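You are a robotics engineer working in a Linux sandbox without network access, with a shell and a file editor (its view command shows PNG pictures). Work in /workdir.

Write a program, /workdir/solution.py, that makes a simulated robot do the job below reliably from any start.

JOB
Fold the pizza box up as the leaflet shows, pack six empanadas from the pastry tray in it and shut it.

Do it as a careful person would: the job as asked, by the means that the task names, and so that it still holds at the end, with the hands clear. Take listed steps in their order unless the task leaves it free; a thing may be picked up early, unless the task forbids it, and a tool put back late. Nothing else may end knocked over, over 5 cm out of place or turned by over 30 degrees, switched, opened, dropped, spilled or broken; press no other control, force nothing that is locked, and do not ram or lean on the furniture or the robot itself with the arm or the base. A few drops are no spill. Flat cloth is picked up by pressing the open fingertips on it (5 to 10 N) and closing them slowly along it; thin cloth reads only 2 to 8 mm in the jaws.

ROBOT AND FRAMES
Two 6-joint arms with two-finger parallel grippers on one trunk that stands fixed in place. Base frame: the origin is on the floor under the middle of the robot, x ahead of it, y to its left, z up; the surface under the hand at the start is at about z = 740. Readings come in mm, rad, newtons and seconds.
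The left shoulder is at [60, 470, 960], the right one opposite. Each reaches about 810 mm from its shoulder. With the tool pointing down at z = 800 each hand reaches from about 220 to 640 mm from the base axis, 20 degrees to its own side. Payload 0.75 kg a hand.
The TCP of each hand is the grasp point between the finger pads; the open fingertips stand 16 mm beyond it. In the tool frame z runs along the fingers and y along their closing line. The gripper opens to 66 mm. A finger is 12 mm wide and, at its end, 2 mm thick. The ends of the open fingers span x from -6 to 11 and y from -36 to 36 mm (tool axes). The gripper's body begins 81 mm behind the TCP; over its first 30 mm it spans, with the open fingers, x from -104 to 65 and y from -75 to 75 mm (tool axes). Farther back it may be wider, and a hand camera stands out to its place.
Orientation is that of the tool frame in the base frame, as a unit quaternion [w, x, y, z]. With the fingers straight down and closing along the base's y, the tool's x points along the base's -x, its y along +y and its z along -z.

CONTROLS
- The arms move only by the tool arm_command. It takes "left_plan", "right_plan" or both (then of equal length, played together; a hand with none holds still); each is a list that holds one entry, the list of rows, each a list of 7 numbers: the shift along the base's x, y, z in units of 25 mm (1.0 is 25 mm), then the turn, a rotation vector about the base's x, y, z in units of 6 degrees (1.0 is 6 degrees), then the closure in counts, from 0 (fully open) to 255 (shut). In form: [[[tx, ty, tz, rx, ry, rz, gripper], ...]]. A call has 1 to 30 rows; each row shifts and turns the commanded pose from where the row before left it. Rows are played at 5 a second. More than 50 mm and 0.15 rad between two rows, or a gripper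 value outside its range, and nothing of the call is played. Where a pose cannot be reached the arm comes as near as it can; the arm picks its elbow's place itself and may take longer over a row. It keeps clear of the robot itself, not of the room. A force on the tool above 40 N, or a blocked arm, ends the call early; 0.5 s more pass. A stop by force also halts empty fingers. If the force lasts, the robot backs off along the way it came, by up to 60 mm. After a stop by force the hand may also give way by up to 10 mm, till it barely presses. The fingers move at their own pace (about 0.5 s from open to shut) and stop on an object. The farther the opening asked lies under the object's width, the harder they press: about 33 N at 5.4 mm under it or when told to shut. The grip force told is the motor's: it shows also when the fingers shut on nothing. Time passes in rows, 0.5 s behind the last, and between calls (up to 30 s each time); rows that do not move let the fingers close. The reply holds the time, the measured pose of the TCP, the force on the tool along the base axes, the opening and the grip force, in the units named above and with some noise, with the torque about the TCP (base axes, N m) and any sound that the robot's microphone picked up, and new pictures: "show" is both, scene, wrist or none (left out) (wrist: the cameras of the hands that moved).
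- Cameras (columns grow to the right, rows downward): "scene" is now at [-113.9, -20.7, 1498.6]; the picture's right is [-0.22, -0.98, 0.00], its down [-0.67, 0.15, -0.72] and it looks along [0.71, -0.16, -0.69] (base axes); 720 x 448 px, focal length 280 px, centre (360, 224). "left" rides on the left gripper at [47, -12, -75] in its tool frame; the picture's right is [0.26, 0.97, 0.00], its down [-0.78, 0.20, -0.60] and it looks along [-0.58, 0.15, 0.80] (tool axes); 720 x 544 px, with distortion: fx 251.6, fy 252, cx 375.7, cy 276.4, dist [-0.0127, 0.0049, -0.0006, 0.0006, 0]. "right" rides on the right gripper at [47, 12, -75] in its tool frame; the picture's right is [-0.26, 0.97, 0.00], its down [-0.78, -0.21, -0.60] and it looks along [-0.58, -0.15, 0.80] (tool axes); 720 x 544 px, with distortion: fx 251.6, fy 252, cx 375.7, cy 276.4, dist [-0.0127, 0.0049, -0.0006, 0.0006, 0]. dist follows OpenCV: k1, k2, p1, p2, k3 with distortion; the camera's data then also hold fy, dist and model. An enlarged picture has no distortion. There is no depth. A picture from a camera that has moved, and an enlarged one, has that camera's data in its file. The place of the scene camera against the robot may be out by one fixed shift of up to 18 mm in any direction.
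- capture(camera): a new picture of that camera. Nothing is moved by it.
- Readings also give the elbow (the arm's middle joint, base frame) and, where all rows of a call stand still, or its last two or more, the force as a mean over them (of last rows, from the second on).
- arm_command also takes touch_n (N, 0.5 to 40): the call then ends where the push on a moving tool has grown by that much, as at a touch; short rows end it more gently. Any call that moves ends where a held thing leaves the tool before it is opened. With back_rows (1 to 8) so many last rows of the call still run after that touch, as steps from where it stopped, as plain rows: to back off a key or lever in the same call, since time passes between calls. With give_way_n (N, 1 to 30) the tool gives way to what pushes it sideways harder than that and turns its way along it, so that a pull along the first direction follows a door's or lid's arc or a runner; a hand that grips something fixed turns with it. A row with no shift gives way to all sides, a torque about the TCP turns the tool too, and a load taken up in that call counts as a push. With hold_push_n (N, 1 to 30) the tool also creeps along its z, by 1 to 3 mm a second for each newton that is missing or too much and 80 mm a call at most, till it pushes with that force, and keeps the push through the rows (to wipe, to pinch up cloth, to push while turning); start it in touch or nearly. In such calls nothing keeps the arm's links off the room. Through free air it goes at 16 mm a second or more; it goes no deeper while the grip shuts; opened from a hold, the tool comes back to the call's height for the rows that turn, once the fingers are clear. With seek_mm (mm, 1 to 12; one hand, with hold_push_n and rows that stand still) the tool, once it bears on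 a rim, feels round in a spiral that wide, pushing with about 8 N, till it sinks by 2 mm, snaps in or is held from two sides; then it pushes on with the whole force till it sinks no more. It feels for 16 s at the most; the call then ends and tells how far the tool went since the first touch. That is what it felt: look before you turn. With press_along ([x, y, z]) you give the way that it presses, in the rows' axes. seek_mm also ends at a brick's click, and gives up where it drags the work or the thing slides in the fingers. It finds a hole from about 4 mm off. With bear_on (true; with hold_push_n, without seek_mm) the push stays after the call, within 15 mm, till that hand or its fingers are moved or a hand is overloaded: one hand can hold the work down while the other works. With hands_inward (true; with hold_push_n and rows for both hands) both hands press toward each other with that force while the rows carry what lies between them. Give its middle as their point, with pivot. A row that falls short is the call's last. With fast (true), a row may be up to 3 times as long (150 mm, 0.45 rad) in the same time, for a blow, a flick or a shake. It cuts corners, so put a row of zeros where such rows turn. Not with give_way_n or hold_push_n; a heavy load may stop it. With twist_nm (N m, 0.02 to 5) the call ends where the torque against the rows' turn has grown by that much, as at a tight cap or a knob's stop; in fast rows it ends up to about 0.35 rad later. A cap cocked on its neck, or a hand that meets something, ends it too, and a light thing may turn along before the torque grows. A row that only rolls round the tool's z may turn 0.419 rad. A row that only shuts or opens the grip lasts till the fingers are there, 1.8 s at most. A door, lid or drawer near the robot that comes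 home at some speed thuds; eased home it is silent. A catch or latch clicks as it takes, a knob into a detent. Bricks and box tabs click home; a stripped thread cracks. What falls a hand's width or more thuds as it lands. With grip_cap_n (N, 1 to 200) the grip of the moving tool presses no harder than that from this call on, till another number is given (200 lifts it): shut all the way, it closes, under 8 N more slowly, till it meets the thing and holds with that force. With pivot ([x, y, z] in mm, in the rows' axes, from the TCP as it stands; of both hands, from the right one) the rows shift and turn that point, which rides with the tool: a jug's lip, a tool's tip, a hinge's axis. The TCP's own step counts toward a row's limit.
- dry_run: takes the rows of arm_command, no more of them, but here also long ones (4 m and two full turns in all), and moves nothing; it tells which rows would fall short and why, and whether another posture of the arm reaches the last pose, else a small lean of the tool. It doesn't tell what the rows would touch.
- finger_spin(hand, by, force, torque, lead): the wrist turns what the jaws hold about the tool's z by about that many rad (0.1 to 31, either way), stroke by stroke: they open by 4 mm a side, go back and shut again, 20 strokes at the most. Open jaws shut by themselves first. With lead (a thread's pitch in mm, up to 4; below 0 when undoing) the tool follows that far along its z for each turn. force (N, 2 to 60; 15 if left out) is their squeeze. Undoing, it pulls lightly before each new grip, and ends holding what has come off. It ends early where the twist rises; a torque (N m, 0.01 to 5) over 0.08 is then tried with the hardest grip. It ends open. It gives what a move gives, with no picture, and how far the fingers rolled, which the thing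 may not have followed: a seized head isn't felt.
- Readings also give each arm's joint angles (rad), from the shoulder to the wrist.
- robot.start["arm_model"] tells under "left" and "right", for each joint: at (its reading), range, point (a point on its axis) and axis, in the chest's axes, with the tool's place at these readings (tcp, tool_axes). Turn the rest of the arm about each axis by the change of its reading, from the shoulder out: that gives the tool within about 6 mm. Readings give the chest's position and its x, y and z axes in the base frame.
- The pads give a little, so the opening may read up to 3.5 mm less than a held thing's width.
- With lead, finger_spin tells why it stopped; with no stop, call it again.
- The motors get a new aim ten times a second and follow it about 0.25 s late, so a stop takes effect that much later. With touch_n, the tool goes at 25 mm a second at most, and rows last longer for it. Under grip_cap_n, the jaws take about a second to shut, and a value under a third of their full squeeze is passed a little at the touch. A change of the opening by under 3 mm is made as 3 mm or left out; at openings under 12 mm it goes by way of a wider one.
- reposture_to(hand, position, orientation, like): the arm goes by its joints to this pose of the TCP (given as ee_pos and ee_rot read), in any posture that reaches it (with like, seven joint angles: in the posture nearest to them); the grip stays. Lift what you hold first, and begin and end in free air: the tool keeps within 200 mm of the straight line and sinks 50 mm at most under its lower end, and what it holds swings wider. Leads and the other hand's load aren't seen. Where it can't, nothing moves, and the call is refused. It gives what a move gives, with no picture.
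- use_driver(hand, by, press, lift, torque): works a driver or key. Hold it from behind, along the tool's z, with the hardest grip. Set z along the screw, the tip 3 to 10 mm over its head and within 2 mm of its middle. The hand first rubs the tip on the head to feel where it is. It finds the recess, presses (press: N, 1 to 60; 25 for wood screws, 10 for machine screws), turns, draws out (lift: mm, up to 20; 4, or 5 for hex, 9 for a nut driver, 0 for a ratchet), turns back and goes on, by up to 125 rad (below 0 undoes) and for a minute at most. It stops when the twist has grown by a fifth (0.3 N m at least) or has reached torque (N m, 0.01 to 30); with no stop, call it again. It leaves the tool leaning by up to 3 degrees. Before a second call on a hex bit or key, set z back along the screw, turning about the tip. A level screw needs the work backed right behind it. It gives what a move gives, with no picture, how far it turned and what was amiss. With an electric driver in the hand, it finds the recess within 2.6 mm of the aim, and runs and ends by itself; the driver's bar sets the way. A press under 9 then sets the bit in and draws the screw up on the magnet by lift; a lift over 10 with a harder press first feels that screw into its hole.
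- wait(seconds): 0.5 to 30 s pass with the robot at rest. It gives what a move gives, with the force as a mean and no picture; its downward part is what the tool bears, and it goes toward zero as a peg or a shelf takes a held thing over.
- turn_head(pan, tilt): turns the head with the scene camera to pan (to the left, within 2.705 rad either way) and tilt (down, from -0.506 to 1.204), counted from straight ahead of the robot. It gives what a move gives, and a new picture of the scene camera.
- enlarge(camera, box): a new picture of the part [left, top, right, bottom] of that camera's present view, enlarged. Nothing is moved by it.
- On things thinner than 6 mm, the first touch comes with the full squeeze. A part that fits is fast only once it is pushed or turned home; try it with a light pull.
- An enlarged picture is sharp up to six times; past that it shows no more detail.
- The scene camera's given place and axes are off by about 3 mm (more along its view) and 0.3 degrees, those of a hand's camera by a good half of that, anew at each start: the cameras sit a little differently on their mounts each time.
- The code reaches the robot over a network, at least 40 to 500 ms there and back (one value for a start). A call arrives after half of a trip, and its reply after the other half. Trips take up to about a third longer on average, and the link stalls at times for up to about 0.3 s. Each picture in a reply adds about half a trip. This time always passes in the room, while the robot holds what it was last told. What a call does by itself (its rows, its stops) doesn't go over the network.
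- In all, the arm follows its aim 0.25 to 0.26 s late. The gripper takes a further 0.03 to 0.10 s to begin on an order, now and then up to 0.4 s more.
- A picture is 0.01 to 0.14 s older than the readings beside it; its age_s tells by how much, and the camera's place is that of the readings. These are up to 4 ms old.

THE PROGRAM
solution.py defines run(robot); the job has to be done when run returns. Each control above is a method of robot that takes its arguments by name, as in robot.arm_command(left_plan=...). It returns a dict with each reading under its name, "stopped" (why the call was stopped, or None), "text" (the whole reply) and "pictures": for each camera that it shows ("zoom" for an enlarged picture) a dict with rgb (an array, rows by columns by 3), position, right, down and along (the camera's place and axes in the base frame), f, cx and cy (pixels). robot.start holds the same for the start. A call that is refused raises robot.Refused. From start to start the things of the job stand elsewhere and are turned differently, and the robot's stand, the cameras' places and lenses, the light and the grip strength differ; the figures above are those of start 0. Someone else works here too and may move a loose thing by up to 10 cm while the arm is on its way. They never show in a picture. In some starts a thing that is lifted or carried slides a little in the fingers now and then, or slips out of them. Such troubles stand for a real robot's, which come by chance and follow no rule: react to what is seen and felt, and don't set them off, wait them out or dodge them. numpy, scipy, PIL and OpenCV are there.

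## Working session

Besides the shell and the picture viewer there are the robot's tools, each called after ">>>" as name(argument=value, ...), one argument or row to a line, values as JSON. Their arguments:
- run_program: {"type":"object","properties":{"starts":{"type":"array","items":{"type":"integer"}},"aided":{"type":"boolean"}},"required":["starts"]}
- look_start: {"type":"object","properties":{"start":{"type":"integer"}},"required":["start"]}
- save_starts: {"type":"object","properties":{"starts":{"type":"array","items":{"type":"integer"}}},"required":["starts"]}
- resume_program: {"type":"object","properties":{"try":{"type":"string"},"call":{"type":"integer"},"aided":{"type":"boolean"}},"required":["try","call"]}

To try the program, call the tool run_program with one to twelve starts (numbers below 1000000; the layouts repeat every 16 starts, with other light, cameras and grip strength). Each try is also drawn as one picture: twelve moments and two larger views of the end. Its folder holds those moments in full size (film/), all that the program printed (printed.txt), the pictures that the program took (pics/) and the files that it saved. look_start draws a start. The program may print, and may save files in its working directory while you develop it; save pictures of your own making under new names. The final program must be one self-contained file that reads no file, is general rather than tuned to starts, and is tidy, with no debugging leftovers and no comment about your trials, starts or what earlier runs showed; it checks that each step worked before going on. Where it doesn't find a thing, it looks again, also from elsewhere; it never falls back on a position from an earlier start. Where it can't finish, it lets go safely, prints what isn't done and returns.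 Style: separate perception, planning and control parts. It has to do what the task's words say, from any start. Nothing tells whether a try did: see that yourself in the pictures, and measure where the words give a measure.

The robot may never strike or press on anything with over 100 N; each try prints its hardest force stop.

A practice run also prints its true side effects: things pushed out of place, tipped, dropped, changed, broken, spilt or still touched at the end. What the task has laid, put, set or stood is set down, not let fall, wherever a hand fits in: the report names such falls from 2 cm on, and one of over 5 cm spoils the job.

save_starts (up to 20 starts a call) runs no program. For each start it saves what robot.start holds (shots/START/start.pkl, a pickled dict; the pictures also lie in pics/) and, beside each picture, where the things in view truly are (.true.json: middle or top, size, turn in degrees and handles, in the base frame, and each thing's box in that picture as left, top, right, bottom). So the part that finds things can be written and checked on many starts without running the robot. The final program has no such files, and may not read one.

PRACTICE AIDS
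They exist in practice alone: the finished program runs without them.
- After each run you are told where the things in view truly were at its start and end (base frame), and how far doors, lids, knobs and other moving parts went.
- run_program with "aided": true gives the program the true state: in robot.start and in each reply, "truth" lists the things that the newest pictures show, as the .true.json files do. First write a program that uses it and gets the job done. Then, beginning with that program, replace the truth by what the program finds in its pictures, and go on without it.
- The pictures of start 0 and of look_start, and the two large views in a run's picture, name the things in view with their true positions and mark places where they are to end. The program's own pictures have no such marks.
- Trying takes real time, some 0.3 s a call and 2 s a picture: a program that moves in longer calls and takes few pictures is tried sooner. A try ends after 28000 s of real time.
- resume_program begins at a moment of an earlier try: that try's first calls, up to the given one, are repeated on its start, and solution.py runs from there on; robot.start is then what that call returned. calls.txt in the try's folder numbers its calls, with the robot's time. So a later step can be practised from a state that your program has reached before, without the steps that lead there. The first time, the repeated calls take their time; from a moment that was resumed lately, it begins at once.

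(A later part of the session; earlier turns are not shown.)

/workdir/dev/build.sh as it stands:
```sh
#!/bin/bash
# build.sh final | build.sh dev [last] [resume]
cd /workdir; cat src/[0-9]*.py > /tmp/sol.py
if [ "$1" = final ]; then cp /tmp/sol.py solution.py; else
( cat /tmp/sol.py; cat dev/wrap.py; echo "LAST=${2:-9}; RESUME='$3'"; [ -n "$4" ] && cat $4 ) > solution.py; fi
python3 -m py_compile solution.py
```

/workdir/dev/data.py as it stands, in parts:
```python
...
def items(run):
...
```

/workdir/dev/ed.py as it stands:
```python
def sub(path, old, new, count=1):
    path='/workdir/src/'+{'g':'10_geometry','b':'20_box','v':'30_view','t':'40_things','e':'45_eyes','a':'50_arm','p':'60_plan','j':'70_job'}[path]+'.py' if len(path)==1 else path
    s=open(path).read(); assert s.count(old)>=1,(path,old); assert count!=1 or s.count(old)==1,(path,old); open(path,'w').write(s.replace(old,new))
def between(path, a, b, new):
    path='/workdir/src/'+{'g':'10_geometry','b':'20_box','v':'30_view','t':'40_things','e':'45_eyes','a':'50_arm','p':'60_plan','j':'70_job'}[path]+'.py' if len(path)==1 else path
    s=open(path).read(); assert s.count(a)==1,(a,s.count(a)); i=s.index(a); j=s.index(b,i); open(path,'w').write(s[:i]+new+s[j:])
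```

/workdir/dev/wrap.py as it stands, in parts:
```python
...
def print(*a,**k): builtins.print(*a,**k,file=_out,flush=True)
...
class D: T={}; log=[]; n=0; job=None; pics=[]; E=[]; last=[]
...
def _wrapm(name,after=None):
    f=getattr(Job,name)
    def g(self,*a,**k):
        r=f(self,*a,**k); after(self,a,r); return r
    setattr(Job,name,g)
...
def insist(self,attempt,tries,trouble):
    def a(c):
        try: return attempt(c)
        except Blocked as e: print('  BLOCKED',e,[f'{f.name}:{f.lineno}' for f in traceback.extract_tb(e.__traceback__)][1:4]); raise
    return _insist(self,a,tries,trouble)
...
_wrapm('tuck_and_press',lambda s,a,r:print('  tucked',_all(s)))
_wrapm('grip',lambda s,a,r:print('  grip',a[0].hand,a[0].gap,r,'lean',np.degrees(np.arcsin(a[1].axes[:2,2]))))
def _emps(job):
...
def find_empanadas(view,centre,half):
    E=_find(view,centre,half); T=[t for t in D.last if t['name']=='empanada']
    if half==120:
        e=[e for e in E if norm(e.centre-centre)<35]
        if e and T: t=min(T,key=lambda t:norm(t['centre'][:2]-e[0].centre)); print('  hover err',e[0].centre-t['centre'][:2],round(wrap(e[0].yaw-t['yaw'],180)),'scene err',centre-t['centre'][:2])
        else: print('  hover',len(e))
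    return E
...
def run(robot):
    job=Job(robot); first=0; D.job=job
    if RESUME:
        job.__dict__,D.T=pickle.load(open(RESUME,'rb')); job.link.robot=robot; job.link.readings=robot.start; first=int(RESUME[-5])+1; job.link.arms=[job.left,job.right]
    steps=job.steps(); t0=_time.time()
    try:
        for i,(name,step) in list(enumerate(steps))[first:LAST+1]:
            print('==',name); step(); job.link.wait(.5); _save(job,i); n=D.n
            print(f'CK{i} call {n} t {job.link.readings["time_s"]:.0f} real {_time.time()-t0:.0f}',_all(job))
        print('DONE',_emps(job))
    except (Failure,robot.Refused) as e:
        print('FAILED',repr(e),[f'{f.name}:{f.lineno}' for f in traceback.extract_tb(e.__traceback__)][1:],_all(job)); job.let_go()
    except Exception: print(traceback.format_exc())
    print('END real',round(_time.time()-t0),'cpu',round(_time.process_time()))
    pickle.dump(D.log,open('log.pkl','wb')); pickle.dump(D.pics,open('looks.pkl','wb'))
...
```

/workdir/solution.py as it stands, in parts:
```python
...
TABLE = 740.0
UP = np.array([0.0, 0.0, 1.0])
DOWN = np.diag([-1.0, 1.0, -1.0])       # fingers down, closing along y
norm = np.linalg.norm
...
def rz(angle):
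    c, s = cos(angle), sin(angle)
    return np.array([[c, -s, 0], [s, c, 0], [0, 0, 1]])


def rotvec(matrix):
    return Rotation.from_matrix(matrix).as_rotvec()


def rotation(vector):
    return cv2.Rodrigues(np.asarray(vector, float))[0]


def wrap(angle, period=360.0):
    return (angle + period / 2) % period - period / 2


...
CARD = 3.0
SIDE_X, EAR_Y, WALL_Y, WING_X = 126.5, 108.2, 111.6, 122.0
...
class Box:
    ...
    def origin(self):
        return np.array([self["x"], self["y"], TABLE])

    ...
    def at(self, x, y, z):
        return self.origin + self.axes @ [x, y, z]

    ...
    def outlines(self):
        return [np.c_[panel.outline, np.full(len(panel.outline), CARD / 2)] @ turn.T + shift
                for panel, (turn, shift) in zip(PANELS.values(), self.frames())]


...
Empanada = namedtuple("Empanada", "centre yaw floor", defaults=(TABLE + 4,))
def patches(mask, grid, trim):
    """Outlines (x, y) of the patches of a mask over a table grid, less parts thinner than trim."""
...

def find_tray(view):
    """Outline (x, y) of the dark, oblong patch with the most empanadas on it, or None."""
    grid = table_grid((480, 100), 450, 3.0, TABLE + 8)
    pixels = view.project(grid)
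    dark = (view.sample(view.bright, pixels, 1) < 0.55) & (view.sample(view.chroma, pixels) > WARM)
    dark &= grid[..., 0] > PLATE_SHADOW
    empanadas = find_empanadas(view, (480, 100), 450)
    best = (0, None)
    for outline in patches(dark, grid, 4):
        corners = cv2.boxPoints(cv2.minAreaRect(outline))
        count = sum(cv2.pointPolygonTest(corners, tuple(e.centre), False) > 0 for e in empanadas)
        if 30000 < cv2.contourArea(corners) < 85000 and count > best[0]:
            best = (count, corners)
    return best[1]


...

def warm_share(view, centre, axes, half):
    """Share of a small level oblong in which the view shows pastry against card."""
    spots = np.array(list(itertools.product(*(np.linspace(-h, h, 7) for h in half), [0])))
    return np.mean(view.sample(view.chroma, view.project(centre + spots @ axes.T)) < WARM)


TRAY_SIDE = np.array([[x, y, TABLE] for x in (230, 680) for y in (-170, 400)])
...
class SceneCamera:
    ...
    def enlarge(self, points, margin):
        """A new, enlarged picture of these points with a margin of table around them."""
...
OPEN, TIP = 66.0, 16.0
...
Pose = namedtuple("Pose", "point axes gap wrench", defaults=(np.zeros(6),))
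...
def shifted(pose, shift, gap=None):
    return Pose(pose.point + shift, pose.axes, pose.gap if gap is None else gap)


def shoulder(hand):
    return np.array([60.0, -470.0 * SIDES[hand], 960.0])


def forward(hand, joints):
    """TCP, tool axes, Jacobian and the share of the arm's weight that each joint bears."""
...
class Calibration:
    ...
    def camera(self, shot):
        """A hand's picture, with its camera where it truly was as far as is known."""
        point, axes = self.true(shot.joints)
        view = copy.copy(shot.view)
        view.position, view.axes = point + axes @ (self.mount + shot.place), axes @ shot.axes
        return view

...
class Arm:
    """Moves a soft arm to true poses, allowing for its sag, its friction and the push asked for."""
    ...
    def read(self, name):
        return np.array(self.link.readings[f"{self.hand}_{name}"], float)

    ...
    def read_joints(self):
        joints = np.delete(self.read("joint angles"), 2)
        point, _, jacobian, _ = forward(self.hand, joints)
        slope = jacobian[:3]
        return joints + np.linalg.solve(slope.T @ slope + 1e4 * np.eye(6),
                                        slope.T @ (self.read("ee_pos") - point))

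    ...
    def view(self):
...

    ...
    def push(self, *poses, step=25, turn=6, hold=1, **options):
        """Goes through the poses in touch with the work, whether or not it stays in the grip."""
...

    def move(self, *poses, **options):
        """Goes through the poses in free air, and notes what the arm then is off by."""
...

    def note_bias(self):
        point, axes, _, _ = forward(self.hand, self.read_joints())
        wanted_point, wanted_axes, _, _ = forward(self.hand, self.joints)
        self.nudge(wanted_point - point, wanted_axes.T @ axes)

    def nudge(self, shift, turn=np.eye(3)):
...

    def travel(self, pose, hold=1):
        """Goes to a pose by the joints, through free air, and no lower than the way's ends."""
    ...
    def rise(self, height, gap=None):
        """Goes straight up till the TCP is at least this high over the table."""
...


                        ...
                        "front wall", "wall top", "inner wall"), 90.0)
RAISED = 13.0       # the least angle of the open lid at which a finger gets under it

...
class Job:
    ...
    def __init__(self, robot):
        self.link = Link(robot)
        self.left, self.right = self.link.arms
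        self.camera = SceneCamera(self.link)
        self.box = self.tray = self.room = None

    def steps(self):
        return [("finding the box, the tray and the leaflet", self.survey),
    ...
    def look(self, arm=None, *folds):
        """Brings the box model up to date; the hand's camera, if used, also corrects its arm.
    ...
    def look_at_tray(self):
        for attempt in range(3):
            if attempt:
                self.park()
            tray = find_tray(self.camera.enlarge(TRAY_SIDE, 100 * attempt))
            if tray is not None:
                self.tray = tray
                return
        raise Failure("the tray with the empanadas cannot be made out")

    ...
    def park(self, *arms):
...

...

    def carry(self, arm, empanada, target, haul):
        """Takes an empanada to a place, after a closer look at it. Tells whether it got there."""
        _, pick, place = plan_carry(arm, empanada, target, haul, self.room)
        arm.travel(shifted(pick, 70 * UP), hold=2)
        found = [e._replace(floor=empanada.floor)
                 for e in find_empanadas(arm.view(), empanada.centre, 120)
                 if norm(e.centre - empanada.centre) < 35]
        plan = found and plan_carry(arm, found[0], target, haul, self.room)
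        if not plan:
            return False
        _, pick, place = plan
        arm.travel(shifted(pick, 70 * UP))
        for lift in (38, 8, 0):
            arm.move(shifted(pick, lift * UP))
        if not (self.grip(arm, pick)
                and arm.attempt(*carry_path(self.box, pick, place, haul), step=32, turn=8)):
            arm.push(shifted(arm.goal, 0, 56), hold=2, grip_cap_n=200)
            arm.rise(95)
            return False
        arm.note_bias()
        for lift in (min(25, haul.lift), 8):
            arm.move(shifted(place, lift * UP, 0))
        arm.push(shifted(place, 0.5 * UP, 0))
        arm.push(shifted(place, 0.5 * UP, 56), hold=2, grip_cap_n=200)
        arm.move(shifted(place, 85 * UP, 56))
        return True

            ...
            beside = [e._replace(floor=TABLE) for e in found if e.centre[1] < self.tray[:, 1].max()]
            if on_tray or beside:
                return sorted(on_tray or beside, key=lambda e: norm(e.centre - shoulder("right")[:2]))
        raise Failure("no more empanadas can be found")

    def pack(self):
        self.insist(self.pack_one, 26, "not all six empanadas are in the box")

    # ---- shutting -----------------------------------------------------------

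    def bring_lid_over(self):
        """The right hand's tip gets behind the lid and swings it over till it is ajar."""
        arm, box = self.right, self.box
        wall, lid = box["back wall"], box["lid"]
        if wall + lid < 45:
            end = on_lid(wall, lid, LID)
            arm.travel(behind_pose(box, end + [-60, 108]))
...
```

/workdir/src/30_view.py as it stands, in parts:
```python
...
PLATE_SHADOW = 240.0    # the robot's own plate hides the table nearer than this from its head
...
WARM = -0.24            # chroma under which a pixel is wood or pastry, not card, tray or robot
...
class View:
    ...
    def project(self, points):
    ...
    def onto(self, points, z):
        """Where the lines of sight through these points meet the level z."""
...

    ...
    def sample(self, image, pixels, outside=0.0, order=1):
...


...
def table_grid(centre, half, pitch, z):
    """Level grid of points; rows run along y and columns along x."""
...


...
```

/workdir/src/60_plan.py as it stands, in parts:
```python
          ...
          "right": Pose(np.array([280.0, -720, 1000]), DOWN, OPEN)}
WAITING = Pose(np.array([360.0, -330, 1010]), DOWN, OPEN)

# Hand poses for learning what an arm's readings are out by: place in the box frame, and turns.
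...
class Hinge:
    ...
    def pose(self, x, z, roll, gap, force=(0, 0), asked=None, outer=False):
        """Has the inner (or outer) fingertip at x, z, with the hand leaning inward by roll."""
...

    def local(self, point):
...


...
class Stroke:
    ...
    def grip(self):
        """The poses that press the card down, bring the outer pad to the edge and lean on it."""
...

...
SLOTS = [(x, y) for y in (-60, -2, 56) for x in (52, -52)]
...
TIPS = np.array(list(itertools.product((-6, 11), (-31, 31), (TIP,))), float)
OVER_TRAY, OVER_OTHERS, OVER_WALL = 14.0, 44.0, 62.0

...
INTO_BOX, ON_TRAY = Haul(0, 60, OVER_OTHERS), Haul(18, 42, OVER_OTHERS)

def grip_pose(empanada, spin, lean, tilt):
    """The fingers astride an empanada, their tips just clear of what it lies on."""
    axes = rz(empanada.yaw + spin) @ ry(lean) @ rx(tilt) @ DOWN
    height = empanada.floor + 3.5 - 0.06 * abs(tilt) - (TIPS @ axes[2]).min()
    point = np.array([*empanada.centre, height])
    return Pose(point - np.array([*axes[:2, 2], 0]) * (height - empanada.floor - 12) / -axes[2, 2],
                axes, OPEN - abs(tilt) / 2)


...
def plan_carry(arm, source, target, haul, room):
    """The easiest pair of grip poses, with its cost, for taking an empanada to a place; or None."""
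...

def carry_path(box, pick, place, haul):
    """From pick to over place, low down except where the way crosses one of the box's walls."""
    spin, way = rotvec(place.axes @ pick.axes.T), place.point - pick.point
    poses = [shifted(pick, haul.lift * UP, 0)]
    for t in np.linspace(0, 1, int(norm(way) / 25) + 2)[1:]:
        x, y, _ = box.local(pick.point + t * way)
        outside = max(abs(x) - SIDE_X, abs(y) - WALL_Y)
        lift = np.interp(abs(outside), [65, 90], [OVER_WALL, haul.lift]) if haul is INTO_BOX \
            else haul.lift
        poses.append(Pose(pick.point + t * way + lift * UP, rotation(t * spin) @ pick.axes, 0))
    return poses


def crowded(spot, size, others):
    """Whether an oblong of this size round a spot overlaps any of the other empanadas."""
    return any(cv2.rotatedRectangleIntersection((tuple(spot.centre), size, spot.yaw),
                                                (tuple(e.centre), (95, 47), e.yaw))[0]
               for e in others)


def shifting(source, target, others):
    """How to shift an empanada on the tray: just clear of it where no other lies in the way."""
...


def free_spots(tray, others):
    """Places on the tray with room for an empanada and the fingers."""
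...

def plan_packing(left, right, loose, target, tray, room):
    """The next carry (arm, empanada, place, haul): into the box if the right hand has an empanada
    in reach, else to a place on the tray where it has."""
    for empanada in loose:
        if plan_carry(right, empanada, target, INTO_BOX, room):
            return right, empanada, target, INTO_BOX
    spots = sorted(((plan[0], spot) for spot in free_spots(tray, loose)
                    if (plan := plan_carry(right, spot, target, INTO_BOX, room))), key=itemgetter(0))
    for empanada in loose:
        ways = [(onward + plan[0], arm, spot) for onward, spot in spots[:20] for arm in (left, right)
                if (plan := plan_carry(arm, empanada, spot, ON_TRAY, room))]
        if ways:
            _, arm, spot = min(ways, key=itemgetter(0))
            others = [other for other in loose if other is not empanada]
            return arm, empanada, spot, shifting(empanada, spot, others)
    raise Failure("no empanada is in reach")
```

```bash
cd /workdir; cp -r src src_092; cat > /tmp/e1.py <<'E'
import sys; sys.path.insert(0,'dev')
from ed import *
# perception
between('t','def find_tray(view):','def warm_share','''def beside_box(box, view, grid):
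    """The cells of a table grid that the box does not hide from the view."""
    mask, pitch = np.ones(grid.shape[:2], np.uint8), grid[0, 1, 0] - grid[0, 0, 0]
    for outline in box.outlines():
        cells = ((view.onto(outline, grid[0, 0, 2]) - grid[0, 0])[:, :2] / pitch).astype(np.int32)
        cv2.polylines(cv2.fillPoly(mask, [cells], 0), [cells], True, 0, 5)
    return mask > 0


def find_tray(view, box):
    """Outline (x, y) of the dark, oblong patch with the most empanadas on it, or None."""
    grid = table_grid((480, 100), 450, 3.0, TABLE + 8)
    pixels = view.project(grid)
    dark = (view.sample(view.bright, pixels, 1) < 0.55) & (view.sample(view.chroma, pixels) > WARM)
    dark &= (grid[..., 0] > PLATE_SHADOW) & beside_box(box, view, grid)
    empanadas = find_empanadas(view, (480, 100), 450)
    best = (0, None)
    for outline in patches(dark, grid, 4):
        corners = cv2.boxPoints(cv2.minAreaRect(outline))
        count = sum(cv2.pointPolygonTest(corners, tuple(e.centre), False) > 0 for e in empanadas)
        if 30000 < cv2.contourArea(corners) < 85000 and count > best[0]:
            best = (count, corners)
    return best[1]


def find_room(view, box):
    """How far from the robot the table is free of white things such as the leaflet's stand."""
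    grid = table_grid((700, -280), 330, 3.0, TABLE)
    pixels = view.project(grid)
    white = (view.sample(view.bright, pixels) > 0.6) & (view.sample(view.chroma, pixels) > WARM)
    white &= beside_box(box, view, grid)
    return min([outline[:, 0].min() for outline in patches(white, grid, 15)
                if cv2.contourArea(outline) > 2500], default=np.inf)


def in_box(box, empanada):
    return (abs(box.local(np.r_[empanada.centre, TABLE])[:2]) < [SIDE_X, WALL_Y]).all()


def find_boxed(view, box):
    return [e._replace(floor=TABLE + CARD) for e in find_empanadas(view, box.origin[:2], 180)
            if in_box(box, e)]


def find_loose(view, box, tray):
    """The empanadas on the tray, and those that lie beside it or on the way to the box."""
    loose = []
    for empanada in find_empanadas(view, tray.mean(axis=0), 450):
        outside = -cv2.pointPolygonTest(tray, tuple(empanada.centre), True)
        if outside < 10:
            loose.append(empanada)
        elif not in_box(box, empanada) and (outside < 130
                                            or norm(empanada.centre - box.origin[:2]) < 260):
            loose.append(empanada._replace(floor=TABLE))
    return loose


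''')
sub('t','''def warm_share(view, centre, axes, half):
    """Share of a small level oblong in which the view shows pastry against card."""
    spots = np.array(list(itertools.product(*(np.linspace(-h, h, 7) for h in half), [0])))
    return np.mean(view.sample(view.chroma, view.project(centre + spots @ axes.T)) < WARM)
''','''def covered(view, place):
    """Share of the middle of a place in the box in which the view shows pastry and not card."""
    spots = np.array(list(itertools.product(np.linspace(-28, 28, 9), np.linspace(-11, 11, 5), [16])))
    points = np.r_[place.centre, place.floor] + spots @ rz(place.yaw).T
    return np.mean(view.sample(view.chroma, view.project(points)) < WARM)
''')
# control
sub('a','''    def note_bias(self):
        point, axes, _, _ = forward(self.hand, self.read_joints())
        wanted_point, wanted_axes, _, _ = forward(self.hand, self.joints)
        self.nudge(wanted_point - point, wanted_axes.T @ axes)
''','''    def lower(self, pose, top, bottom):
        """Feels down in small steps, between two heights over a pose, till the hand is held up.
        Leaves it resting there without a push, and gives that height."""
        self.move(shifted(pose, (top + 8) * UP))
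        self.move(shifted(pose, top * UP))
        lift = height = top
        while lift > bottom:
            step, before = min(lift - bottom, 6 if lift > 10 else 3), height
            lift -= step
            self.push(shifted(pose, lift * UP))
            height = self.pose.point[2] - pose.point[2]
            if height > lift + 2 and before - height < 0.4 * step:
                self.nudge((height - lift + 1) * UP)
                break
            self.note_bias(1 - UP)
        return height

    def note_bias(self, share=1):
        point, axes, _, _ = forward(self.hand, self.read_joints())
        wanted_point, wanted_axes, _, _ = forward(self.hand, self.joints)
        self.nudge(share * (wanted_point - point), wanted_axes.T @ axes)
''')
# planning
sub('p','WAITING = Pose(np.array([360.0, -330, 1010]), DOWN, OPEN)\n','')
sub('p','14.0, 44.0, 62.0','14.0, 44.0, 72.0')
sub('p','''

def grip_pose(''','''
# Ways of getting the fingers round an empanada, the later ones for where something is in the way:
# how far they are open, and how far above the grip pose they stop at the latest.
APPROACHES = ((OPEN, -12), (56, -12), (58, 4), (53, 7))


def slot_place(box, slot):
    return Empanada(box.at(*slot, 0)[:2], box["yaw"], TABLE + CARD)


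def overview_pose(box):
    """The right hand where its camera looks into the box, and the head's camera past it."""
    return Pose(np.array([np.clip(box["x"] - 40, 330, 420), min(box["y"], -200), 1010]), DOWN, OPEN)


def grip_pose(''')
between('p','def carry_path(','def crowded','''def carry_path(box, pick, place, haul):
    """From over pick to over place, low down except where the way crosses a wall of the box."""
    spin, way = rotvec(place.axes @ pick.axes.T), place.point - pick.point
    high = OVER_WALL if haul is INTO_BOX else haul.lift
    poses = []
    for t in np.linspace(0, 1, int(norm(way) / 25) + 2):
        x, y, _ = box.local(pick.point + t * way)
        lift = np.interp(max(abs(x) - SIDE_X, y - WALL_Y), [-72, -58, 65, 95],
                         [haul.lift, high, high, haul.lift])
        poses.append(Pose(pick.point + t * way + lift * UP, rotation(t * spin) @ pick.axes, 0))
    return poses


''')
s=open('src/60_plan.py').read(); s=s[:s.index('def plan_packing(')]+'''def plan_packing(left, right, strays, loose, targets, tray, room):
    """Yields carries (arm, empanada, place, haul), the best first: one astray in the box to a place
    of its own; a loose one into the box; one out of the right hand's reach to the tray's near end."""
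    loose = sorted(loose, key=lambda e: norm(e.centre - shoulder("right")[:2]))
    beyond = []
    for empanada in strays + loose:
        others = [other for other in strays + loose if other is not empanada]
        target = next((place for place in targets if not crowded(place, (98, 56), others)), None)
        if target and plan_carry(right, empanada, target, INTO_BOX, room):
            yield right, empanada, target, INTO_BOX
        elif target and not any(empanada is stray for stray in strays):
            beyond.append((empanada, others, target))
    for empanada, others, target in beyond:
        spots = [(plan[0], spot) for spot in free_spots(tray, others)
                 if (plan := plan_carry(right, spot, target, INTO_BOX, room))]
        ways = [(onward + plan[0], arm, spot)
                for onward, spot in sorted(spots, key=itemgetter(0))[:20] for arm in (left, right)
                if (plan := plan_carry(arm, empanada, spot, ON_TRAY, room))]
        if ways:
            _, arm, spot = min(ways, key=itemgetter(0))
            yield arm, empanada, spot, shifting(empanada, spot, others)


'''
open('src/60_plan.py','w').write(s)
# job
sub('j','find_tray(self.camera.enlarge(TRAY_SIDE, 100 * attempt))','find_tray(self.camera.enlarge(TRAY_SIDE, 100 * attempt), self.box)')
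between('j','    def carry(self','    # ---- shutting','''    def grip(self, arm):
        """Shuts the fingers too gently to dent pastry. Tells whether they have an empanada's rim."""
        shut = shifted(arm.goal, 0, 0)
        arm.push(shut, hold=9, grip_cap_n=4)
        for _ in range(4):
            gap = arm.gap
            arm.push(shut, grip_cap_n=4)
            if abs(arm.gap - gap) < 0.5:
                break
        arm.push(shut, hold=4, grip_cap_n=6)
        return 41.5 < arm.gap < 49

    def bring(self, arm, way, place):
        """Tells whether the empanada in the hand has come the way and rests at the place."""
        arm.move(*way, step=32, turn=8)
        return arm.gap > HELD and arm.lower(shifted(place, 0, 0), 15, -12) < 16 and arm.gap > HELD

    def carry(self, arm, empanada, target, haul, approach):
        """Takes an empanada to a place, after a closer look at it. Tells whether it got there."""
        _, pick, place = plan_carry(arm, empanada, target, haul, self.room)
        arm.travel(shifted(pick, 75 * UP), hold=2)
        found = [e._replace(floor=empanada.floor)
                 for e in find_empanadas(arm.view(), empanada.centre, 120)
                 if norm(e.centre - empanada.centre) < 35]
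        plan = found and plan_carry(arm, found[0], target, haul, self.room)
        if not plan:
            return False
        (_, pick, place), (gap, bottom) = plan, approach
        pick, way = shifted(pick, 0, min(gap, pick.gap)), carry_path(self.box, pick, place, haul)
        arm.travel(shifted(pick, 75 * UP))
        arrived = False
        if arm.lower(pick, 39 if empanada.floor > TABLE + CARD else 57, bottom) < 13 and self.grip(arm):
            arrived = self.bring(arm, way, place)
            if not arrived and arm.gap > HELD:
                self.bring(arm, way[::-1], pick)
        arm.push(shifted(arm.goal, 0, np.clip(arm.gap + 6, 56, OPEN)), hold=2, grip_cap_n=200)
        arm.rise(105)
        return arrived

    def look_for_empanadas(self):
        """Checks those that have been packed. Gives those astray in the box, and those outside it."""
        self.park(self.left)
        self.right.travel(overview_pose(self.box), hold=2)
        self.look()
        self.right.travel(overview_pose(self.box))
        box, close, wide = self.box, self.right.view(), self.camera.enlarge(TRAY_SIDE, 40)
        self.packed = [slot for slot in self.packed if covered(close, slot_place(box, slot)) > 0.6]
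        strays = [e for e in find_boxed(close, box)
                  if all(norm(e.centre - slot_place(box, slot).centre) > 25 for slot in self.packed)]
        tray = find_tray(wide, box)
        self.tray = self.tray if tray is None else tray
        loose = find_loose(wide, box, self.tray) or find_loose(close, box, self.tray)
        if not loose and len(self.packed) + len(strays) < len(SLOTS):
            self.left.travel(tray_view_pose(self.tray), hold=2)
            loose = find_loose(self.left.view(), box, self.tray)
            self.park(self.left)
        return strays, loose[:len(SLOTS) - len(self.packed) - len(strays) and None]

    def pack(self):
        misses = 0

        def attempt(_):
            nonlocal misses
            strays, loose = self.look_for_empanadas()
            enough = len(self.packed) + len(strays) >= len(SLOTS)
            turn, style = divmod(misses, len(APPROACHES))
            if enough and (turn or not strays):
                return True
            free = {slot: slot_place(self.box, slot) for slot in SLOTS if slot not in self.packed}
            carries = plan_packing(self.left, self.right, strays, [] if enough else loose,
                                   free.values(), self.tray, self.room)
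            misses += 1
            for arm, empanada, target, haul in list(itertools.islice(carries, turn + 1))[-1:]:
                if self.carry(arm, empanada, target, haul, APPROACHES[style]):
                    self.packed += [slot for slot, place in free.items() if place is target]
                    misses = 0
            return False

        self.insist(attempt, 32, "not all six empanadas are in the box")

''')
sub('j','return strays, loose[:len(SLOTS) - len(self.packed) - len(strays) and None]','return strays, loose')
sub('j','''        self.box = self.tray = self.room = None
''','''        self.box = self.tray = self.room = None
        self.packed = []
''')
sub('j','''RAISED = 13.0 ''','''HELD = 30.0         # the least opening of a hand with an empanada in it
RAISED = 13.0 ''')
sub('p','''def grip_pose(''','''def tray_view_pose(tray):
    """The left hand where its camera looks down on the tray."""
    spot = np.clip(tray.mean(axis=0), [320, 120], [420, 400])
    return Pose(np.r_[spot, TABLE + 220], rz(-90) @ DOWN, OPEN)


def grip_pose(''')
s=open('dev/wrap.py').read()
s=s.replace("""print('  grip',a[0].hand,a[0].gap,r,'lean',np.degrees(np.arcsin(a[1].axes[:2,2]))))""","""print('  grip',a[0].hand,a[0].gap,r,'lean',np.degrees(np.arcsin(a[0].goal.axes[:2,2]))))
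_wrapm('look_for_empanadas',lambda s,a,r:print('  packed',len(s.packed),'strays',len(r[0]),'loose',len(r[1]),'tray',s.tray.mean(0)))
_lower=Arm.lower
def lower(self,p,a,b):
    h=_lower(self,p,a,b); print(f'  lower {h:.1f}/{self.goal.point[2]-p.point[2]:.0f} xy{self.pose.point[:2]-p.point[:2]}'); return h
Arm.lower=lower""")
s=s.replace("job.link.arms=[job.left,job.right]","job.link.arms=[job.left,job.right]; job.__dict__.setdefault('packed',[])")
open('dev/wrap.py','w').write(s)
E
python3 /tmp/e1.py && bash dev/build.sh dev 8 /workdir/runs/081_start17/ck6.pkl && python3 -m pyflakes solution.py 2>/dev/null | head; grep -n "WAITING\|warm_share" src/*.py; cat dev/ed.py; grep -n "def sample" -A12 src/30_view.py
```

```text
def sub(path, old, new, count=1):
    path='/workdir/src/'+{'g':'10_geometry','b':'20_box','v':'30_view','t':'40_things','e':'45_eyes','a':'50_arm','p':'60_plan','j':'70_job'}[path]+'.py' if len(path)==1 else path
    s=open(path).read(); assert s.count(old)>=1,(path,old); assert count!=1 or s.count(old)==1,(path,old); open(path,'w').write(s.replace(old,new))
def between(path, a, b, new):
    path='/workdir/src/'+{'g':'10_geometry','b':'20_box','v':'30_view','t':'40_things','e':'45_eyes','a':'50_arm','p':'60_plan','j':'70_job'}[path]+'.py' if len(path)==1 else path
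    s=open(path).read(); assert s.count(a)==1,(a,s.count(a)); i=s.index(a); j=s.index(b,i); open(path,'w').write(s[:i]+new+s[j:])
61:    def sample(self, image, pixels, outside=0.0, order=1):
62-        return map_coordinates(image, [pixels[..., 1], pixels[..., 0]], order=order, cval=outside)
63-
64-
65-def outward(mapping, points, along, out):
66-    """Outward normals of edges in a plane image of them, and how that image scales across them."""
67-    spot = mapping(points)
68-    tangent = mapping(points + 0.5 * along) - spot
69-    normal = np.c_[tangent[:, 1], -tangent[:, 0]] / (norm(tangent, axis=1)[:, None] + 1e-9)
70-    scale = 2 * np.sum((mapping(points + 0.5 * out) - spot) * normal, axis=1)
71-    return normal * np.sign(scale)[:, None], abs(scale) + 1e-9
72-
73-
```

>>> resume_program(
  try="081_start17",
  call=694,
  aided=true,
)

```text
start 17: the program ran to its end; ended at 2651 s after 625 calls; force stops 0; side effects: none; picture: runs/093_start17/film.png
truly, at the start (base frame, mm): pizza box middle [456.0, -303.0, 741.0], turned -180.0 degrees; empanada middle [372.0, 192.0, 758.0], turned 6.0 degrees; pizza box inside top [456.0, -304.0, 743.0], turned -180.0 degrees; empanada middle [377.0, 109.0, 758.0], turned 2.0 degrees; empanada middle [498.0, 33.0, 758.0], turned 1.0 degrees; empanada middle [488.0, 199.0, 758.0], turned 0.0 degrees; empanada middle [493.0, 116.0, 758.0], turned 7.0 degrees; empanada middle [382.0, 26.0, 758.0], turned 8.0 degrees; pizza box right front ear middle [304.0, -165.0, 741.0], turned to 0.0 degrees (shut 90.0, open 0.0); pizza box front wall middle [455.0, -166.0, 741.0], turned to -0.0 degrees (shut 90.0, open 0.0); pizza box wall top middle [455.0, -139.0, 741.0], turned to -0.0 degrees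 (shut 90.0, open 0.0); pizza box inner wall middle [455.0, -111.0, 741.0], turned to 0.0 degrees (shut 90.0, open 0.0); pizza box right side middle [304.0, -303.0, 741.0], turned to 0.0 degrees (shut 90.0, open 0.0); pastry tray middle [435.0, 113.0, 746.0], turned 4.0 degrees; pizza box left front ear middle [606.0, -165.0, 741.0], turned to 0.0 degrees (shut 90.0, open 0.0); pizza box left side middle [607.0, -303.0, 741.0], turned to 0.0 degrees (shut 90.0, open 0.0)
truly, at the end (base frame, mm): pizza box middle [422.0, -224.0, 741.0], turned 177.0 degrees; empanada middle [476.0, -171.0, 757.0], turned 0.0 degrees; empanada middle [373.0, -166.0, 757.0], turned -2.0 degrees
truly, parts that move: pizza box right front ear turns from 90 (shut) to 0 (open) degrees: 0 at the start, 0 to 89.6 on the way, 89.6 at the end; pizza box front wall turns from 90 (shut) to 0 (open) degrees: -0 at the start, -0 to 89.5 on the way, 89.5 at the end; pizza box wall top turns from 90 (shut) to 0 (open) degrees: -0 at the start, -0 to 81.8 on the way, 81.8 at the end; pizza box inner wall turns from 90 (shut) to 0 (open) degrees: 0 at the start, 0 to 97.7 on the way, 97.3 at the end; pizza box right side turns from 90 (shut) to 0 (open) degrees: 0 at the start, 0 to 91.3 on the way, 89.6 at the end; pizza box left front ear turns from 90 (shut) to 0 (open) degrees: 0 at the start, 0 to 89.6 on the way, 89.6 at the end; pizza box left side turns from 90 (shut) to 0 (open) degrees: 0 at the start, 0 to 89.2 on the way, 89.1 at the end; pizza box lid flap turns from 90 (shut) to 0 (open) degrees: 50.4 at the start, 50.4 to 108.9 on the way, 85.9 at the end
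```

```bash
cd /workdir; d=$(ls -d runs/* | tail -1); echo $d; grep -v "look#" $d/out.txt | cut -c1-200 | tr '\n' '|' | sed 's/|  packed/\n packed/g; s/  */ /g' | cut -c1-520
```

```text
runs/093_start17
== packing six empanadas
 packed 0 strays 0 loose 7 tray [439.3 116.2]| hover err [6.6 4.1] -2 scene err [5.6 3.9]| lower -1.7/-6 xy[0.9 2.1]| grip right 45.5 True lean [8. 0.9]| lower -2.5/-6 xy[2.2 0.3]| carry right [387.6 29.9] True ([(52, -58, 17, 1, 0)], [])
 packed 1 strays 0 loose 6 tray [438.7 115. ]| hover 0| carry right [ 240.1 -153.8] False ([(52, -58, 17, 1, 0)], [])
 packed 1 strays 0 loose 6 tray [438.9 115.1]| hover 0| carry right [ 240.2 -153.8] False ([(52, -58, 17, 1, 0)], [])
 packed 1 strays 0 loose 6 tray [439.2 115.1]| hover 0| carry right [ 241.6 -160.8] False ([(52, -58, 17, 1, 0)], [])
 packed 1 strays 0 loose 6 tray [438.8 115.1]| hover 0| carry right [ 240.4 -153.9] False ([(52, -58, 17, 1, 0)], [])
 packed 1 strays 0 loose 6 tray [438.9 115.1]| hover err [5. 3.4] -1 scene err [3.8 3.5]| lower -2.3/-6 xy[-0.2 -0.3]| grip left 44.8 True lean [ 0. -0.]| lower -2.3/-6 xy[ 0.9 -0.6]| carry left [380.8 111.5] True ([(52, -58, 17, 1, 0)], [[435.0, 113.0]])
 packed 1 strays 0 loose 6 tray [439.3 116.1]| hover err [6.5 5. ] -1 scene err [4.8 4.5]| lower 3.4/0 xy[1.8 2. ]| grip right 45.1 True lean [4. 0.2]| lower 0.2/-3 xy[1.1 1.7]| carry right [384.8 26.5] True ([(52, -58, 17, 1, 0), (-55, -57, 17, 1, 0)], [])
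 packed 2 strays 0 loose 5 tray [439.5 116.2]| hover 0| carry right [ 241.7 -159.7] False ([(52, -58, 17, 1, 0), (-55, -57, 17, 1, 0)], [])
 packed 2 strays 0 loose 5 tray [439.4 116.2]| hover 0| carry right [ 241.6 -160.4] False ([(52, -58, 17, 1, 0), (-55, -57, 17, 1, 0)], [])
 packed 2 strays 0 loose 5 tray [439.4 116.2]| hover 0| carry right [ 241.7 -160.4] False ([(52, -58, 17, 1, 0), (-55, -57, 17, 1, 0)], [])
 packed 2 strays 0 loose 5 tray [439.1 116. ]| hover 0| carry right [ 241.8 -159.8] False ([(52, -58, 17, 1, 0), (-55, -57, 17, 1, 0)], [])
 packed 2 strays 0 loose 5 tray [439.4 116.2]| hover err [4.9 4.7] -1 scene err [4.2 4.7]| lower -3.6/-6 xy[-0.8 -1.9]| grip left 44.8 True lean [16. 0.1]| lower -0.2/-3 xy[ 0.8 -1.1]| carry left [503.2 36.7] True ([(52, -58, 17, 1, 0), (-55, -57, 17, 1, 0)], [[436.0, 112.0]])
 packed 2 strays 0 loose 4 tray [440.3 116.1]| hover err [5.9 4. ] 0 scene err [4.4 3.9]| lower -1.6/-6 xy[0.9 1.6]| grip right 45.5 True lean [4. 0.3]| lower -2.3/-6 xy[1.6 0.9]| carry right [386.4 24.9] True ([(51, -58, 17, 2, 0), (-55, -57, 17, 1, 0), (49, 1, 17, 1, 0)], [])
 packed 3 strays 0 loose 4 tray [440.9 117.1]| hover err [-104.3 88.6] 75 scene err [-102.4 118.9]| lower 38.5/33 xy[1. 0.8]| carry right [ 242.6 -161.1] False ([(52, -57, 17, 2, 0), (-55, -57, 17, 1, 0), (49, 1, 17, 1, 0)], [])
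 packed 3 strays 0 loose 4 tray [440.9 117.1]| hover 0| carry right [ 243.4 -161.2] False ([(52, -57, 17, 2, 0), (-55, -57, 17, 1, 0), (49, 1, 17, 1, 0)], [])
 packed 3 strays 0 loose 4 tray [440.8 117.1]| hover 0| carry right [ 242.3 -160.3] False ([(52, -57, 17, 2, 0), (-55, -57, 17, 1, 0), (49, 1, 17, 1, 0)], [])
 packed 3 strays 0 loose 4 tray [440.9 117.1]| hover 0| carry right [ 243.3 -161.1] False ([(52, -57, 17, 2, 0), (-55, -57, 17, 1, 0), (49, 1, 17, 1, 0)], [])
 packed 3 strays 0 loose 4 tray [440.9 117.1]| hover err [5.2 4.8] -1 scene err [4.5 4.4]| lower -3.0/-6 xy[-0.6 0.4]| grip left 45.1 True lean [ 0. -0.]| lower 3.3/0 xy[ 0.9 -1.8]| carry left [498.5 120.4] True ([(52, -57, 17, 2, 0), (-55, -57, 17, 1, 0), (49, 1, 17, 1, 0)], [[436.0, 114.0]])
 packed 3 strays 0 loose 4 tray [440.7 117.4]| hover err [6.5 3.7] -2 scene err [5.3 4.4]| lower -1.8/-6 xy[0.8 0.2]| grip right 44.4 True lean [4. 0.1]| lower -2.5/-6 xy[1.2 1.2]| carry right [387.3 27.4] True ([(52, -57, 17, 2, 0), (-55, -57, 17, 1, 0), (49, 1, 17, 1, 0), (-52, 0, 17, 1, 0)], [])
 packed 4 strays 0 loose 3 tray [440.7 117.2]| hover 0| carry right [ 244. -162.5] False ([(52, -57, 17, 2, 0), (-55, -57, 17, 1, 0), (49, 1, 17, 1, 0), (-52, 0, 17, 1, 0)], [])
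 packed 4 strays 0 loose 3 tray [440.8 117.3]| hover 0| carry right [ 243.5 -161.7] False ([(52, -57, 17, 2, 0), (-55, -57, 17, 1, 0), (49, 1, 17, 1, 0), (-52, 0, 17, 1, 0)], [])
 packed 4 strays 0 loose 3 tray [440.8 117.2]| hover err [-106.6 38. ] 82 scene err [-106.6 63.2]| lower 32.8/27 xy[0.1 1.4]| carry right [ 243.4 -161.8] False ([(52, -57, 17, 2, 0), (-55, -57, 17, 1, 0), (48, 1, 17, 1, 0), (-53, 1, 17, 1, 0)], [])
 packed 4 strays 0 loose 3 tray [440.8 117.2]| hover err [-106.8 34.6] 83 scene err [-108. 62.2]| lower 8.3/7 xy[ 0.2 -0.4]| grip right 0.0 False lean [-5.9 0.8]| carry right [ 244. -161.8] False ([(49, -56, 17, 2, 0), (-58, -56, 17, 1, 0), (46, 2, 17, 1, 0), (-55, 1, 17, 1, 0)], [])
 packed 4 strays 0 loose 2 tray [440.7 117.3]| hover err [4.2 5.2] 0 scene err [3.4 4.5]| lower -2.8/-6 xy[ 0.9 -0.8]| grip left 44.8 True lean [ 0. -0.]| lower -2.4/-6 xy[ 1.7 -1.1]| carry left [492.4 203.5] True ([(49, -57, 17, 2, 0), (-58, -56, 17, 1, 0), (46, 2, 17, 1, 0), (-55, 1, 17, 1, 0)], [[437.0, 114.0]])
 packed 4 strays 0 loose 2 tray [442.2 117. ]| hover err [6.6 4.4] -1 scene err [4.9 3.8]| lower -1.4/-6 xy[1.3 2. ]| grip right 45.5 True lean [4. 0.2]| lower -2.3/-6 xy[1. 0.4]| carry right [386.9 27.8] True ([(49, -57, 17, 2, 0), (-58, -57, 17, 1, 0), (45, -5, 17, 2, 0), (-56, 1, 17, 1, 0), (51, 56, 17, 1, 0)], [])
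 packed 5 strays 0 loose 1 tray [442.3 118.8]| hover err [4.8 3.7] -1 scene err [4.4 4.1]| lower -2.1/-6 xy[-0. 0.3]| grip left 44.8 True lean [-0. -0.]| stop#531 held bring:1830| stop#532 held bring:1830| carry left [380.4 197.1] False ([(49, -57, 17, 2, 0), (-58, -57, 17, 1, 0), (45, -5, 17, 2, 0), (-56, 1, 17, 1, 0), (51, 56, 17, 1, 0)], [[438.0, 115.0]])
 packed 5 strays 0 loose 1 tray [442.2 118.9]| hover err [5.9 4. ] -1 scene err [4.9 4.7]| lower -1.4/-6 xy[0.2 0.7]| grip right 44.8 True lean [4. 0.2]| lower -2.2/-6 xy[ 0.8 -0.4]| carry right [387.9 28.7] True ([(49, -58, 17, 1, 0), (-58, -57, 17, 1, 0), (45, -6, 17, 1, 0), (-56, -5, 17, 1, 0), (51, 54, 17, 1, 0), (-52, 55, 17, 0, 0)], [])
 packed 6 strays 0 loose 0 tray [442.2 118.9]|CK7 call 583 t 2543 real 1103 bw=9 fbe=84 ffe=90 fs=89 fw=96 f=50 fw=90 iw=98 l=8 nbe=83 nfe=90 ns=91 nw=94 wt=82 [ 422.4 -223.6 -2.9]|== shutting the lid| over bw=89 fbe=87 ffe=90 fs=89 fw=96 f=50 fw=90 iw=98 l=69 nbe=88 nfe=90 ns=90 nw=94 wt=82 [ 422.4 -223.6 -2.9]| tucked bw=88 fbe=87 ffe=90 fs=89 fw=96 f=86 fw=90 iw=97 l=94 nbe=89 nfe=90 ns=90 nw=93 wt=82 [ 422.3 -224.3 -2.8]|CK8 call 623 t 2650 real 1251 bw=88 fbe=87 ffe=90 fs=89 fw=96 f=86 fw=90 iw=97 l=94 nbe=89 
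```

View /workdir/runs/093_start17/film.png

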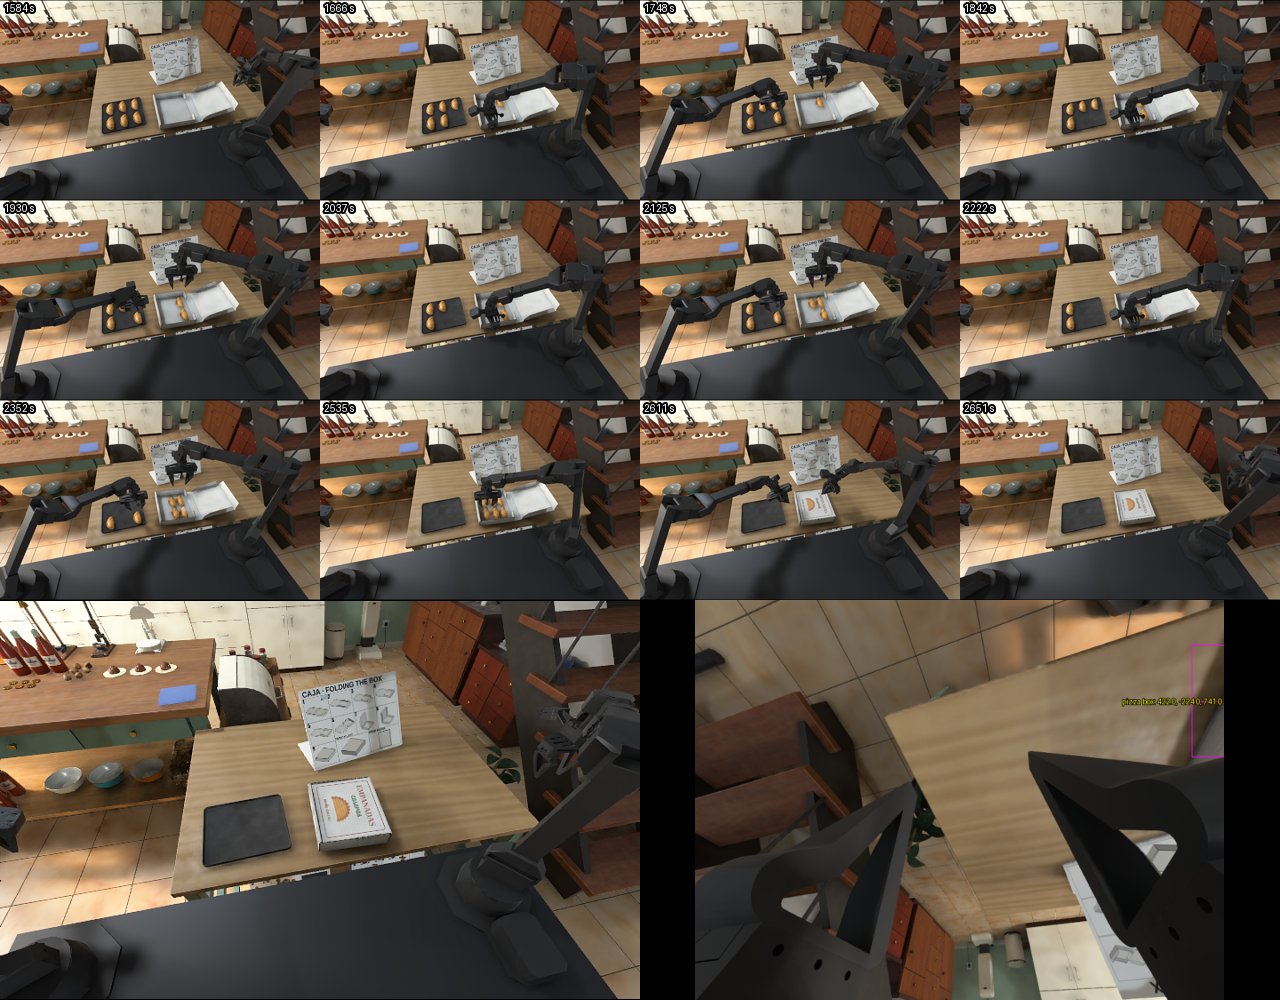

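```bash
cd /workdir; sed -n 1,62p src/30_view.py; cat dev/rp.py | head -40; ls runs/093_start17/pics | grep png | sed -n '1,24p' | tr '\n' ' '
```

```text
# =============================================================================
# Perception
# =============================================================================

PLATE_SHADOW = 240.0    # the robot's own plate hides the table nearer than this from its head
PLACE = ["x", "y", "yaw"]
STEP = 0.16             # least fall in tone across the card's edge
WARM = -0.24            # chroma under which a pixel is wood or pastry, not card, tray or robot
ROBOT_CHROMA = ((0.15, 0.25, 0.33, 0.5, 0.55), (-0.36, -0.13, -0.02, 0.03, 1))  # least, by brightness


class View:
    """A picture with its camera. Its tone is high on white card, low on wood and cut edges."""

    def __init__(self, picture, fixed=False):
        self.fixed = fixed
        self.position = np.array(picture["position"], float)
        self.axes = np.array([picture[name] for name in ("right", "down", "along")], float).T
        self.focal = np.array([picture["f"], picture.get("fy", picture["f"])], float)
        self.centre = np.array([picture["cx"], picture["cy"]], float)
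        self.dist = np.array(picture.get("dist", np.zeros(5)), float)
        rgb = cv2.GaussianBlur(picture["rgb"].astype(np.float32), (0, 0), 0.6)
        red, blue = np.log(rgb[..., 0] + 8), np.log(rgb[..., 2] + 8)
        self.chroma = blue - red
        self.tone = blue - 0.6 * red
        self.bright = rgb.max(axis=2) / np.percentile(rgb.max(axis=2), 92)
        square = np.ones((7, 7), np.uint8)
        white = np.median(self.chroma[(self.bright > 0.8) & (self.chroma > WARM)].tolist() or [0])
        grey = cv2.blur(self.chroma, (5, 5)) - white > np.interp(self.bright, *ROBOT_CHROMA)
        robot = cv2.morphologyEx(grey.astype(np.uint8), cv2.MORPH_OPEN, square)
        self.hidden = cv2.dilate(robot, square)

    def moved(self, error):
        """The same picture, from a camera shifted by error[:3] and turned by error[3:]."""
        view = copy.copy(self)
        view.position = self.position + error[:3]
        view.axes = rotation(np.radians(error[3:])) @ self.axes
        return view

    def project(self, points):
        local = (points - self.position) @ self.axes
        x, y = np.moveaxis(local[..., :2] / np.maximum(local[..., 2:], 1e-3), -1, 0)
        k1, k2, p1, p2, _ = self.dist
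        r2 = np.minimum(x * x + y * y, 5.0)
        gain = 1 + k1 * r2 + k2 * r2 * r2
        return self.centre + self.focal * np.stack(
            [x * gain + 2 * p1 * x * y + p2 * (r2 + 2 * x * x),
             y * gain + 2 * p2 * x * y + p1 * (r2 + 2 * y * y)], axis=-1)

    def onto(self, points, z):
        """Where the lines of sight through these points meet the level z."""
        rays = points - self.position
        return self.position + rays * (z - self.position[2]) / np.minimum(rays[..., 2:], -1e-3)

    def shows(self, points):
        """Which points lie in the picture, clear of the robot's dark parts."""
        clear = self.sample(self.hidden, self.project(points), 1, 0) == 0
        clear &= (points - self.position) @ self.axes[:, 2] > 30
        return clear & (self.onto(points, TABLE)[..., 0] > PLATE_SHADOW) if self.fixed else clear

    def sample(self, image, pixels, outside=0.0, order=1):
        return map_coordinates(image, [pixels[..., 1], pixels[..., 0]], order=order, cval=outside)
# offline replay of looks
from data import *
import types, time
G=src(); globals().update({k:v for k,v in G.items() if not k.startswith('__')})
_m=types.ModuleType('sol'); _m.__dict__.update(G); sys.modules['sol']=_m
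np.set_printoptions(precision=1,suppress=True,linewidth=200)
class Look: pass
def runpath(r): return r if r.startswith('/') else '/workdir/runs/'+r
def files(run):
    """call number -> picture file"""
    log=pickle.load(open(run+'/log.pkl','rb')); F={}
    for f in sorted(glob.glob(run+'/pics/*.json'),key=lambda f:int(f.split('/')[-1].split('_')[0])):
        if 'true' in f or f.split('/')[-1].startswith('000_'): continue
        F.setdefault(f.split('_')[-1][:-5],[]).append(f[:-5]+'.png')
    want={}
    for j,(n,k,r,P) in enumerate(log):
        for cam in P: want.setdefault(cam,[]).append(j+1)
    out={}
    for cam,js in want.items():
        fs=F.get(cam,[]); fs=fs[len(fs)-len(js):] if len(fs)>len(js) else fs
        out.update(zip(js,fs))
    return log,out
def looks(run):
    run=runpath(run); log,F=files(run); L={}
    for n,b0,b1,err,w,T,*rest in pickle.load(open(run+'/looks.pkl','rb')):
        l=Look(); l.n=n; l.run=run; l.before=Box(0,0,0).changed(b0); l.after=Box(0,0,0).changed(b1); l.T=T; l.err=err; l.w=w; l.rest=rest
        l.sf=F.get(n-1 if w else n); l.wf=F.get(n) if w else None; l.log=log
        if 'pose' in T: l.true=Box(*T['pose']).changed({k:v for k,v in T.items() if k!='pose'})
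        L[n]=l
    return L
def views(l):
    s=View(loadpic(l.sf),True).moved(l.err); w=None
    if l.w: w=View(loadpic(l.wf)); w.position,w.axes=l.w
    return s,w
def draw(box,v,f,reach=1.5,gain=1):
    im=np.ascontiguousarray(np.clip(loadpic(f)['rgb'][...,::-1]*float(gain),0,255).astype(np.uint8)); e=Edges(box,v); s=e.support(reach)
    for p,k in zip(e.pixels,s): cv2.circle(im,tuple(int(round(a*4)) for a in p),5,(0,200,0) if k>.5 else (0,0,255),-1,shift=2)
    return im
def save(ims,cols=2,w=720):
    ims=[cv2.resize(i,(w,int(i.shape[0]*w/i.shape[1])),interpolation=cv2.INTER_AREA) for i in ims]; h=max(i.shape[0] for i in ims)
1010_scene.png 1012_zoom.png 1014_right.png 1015_zoom.png 1017_right.png 1027_scene.png 1029_zoom.png 1031_right.png 1032_zoom.png 1034_right.png 1035_scene.png 1037_zoom.png 1039_right.png 1040_zoom.png 1042_right.png 1043_scene.png 1045_zoom.png 1047_right.png 1048_zoom.png 1050_right.png 1051_scene.png 1053_zoom.png 1055_right.png 1056_zoom.png 
```

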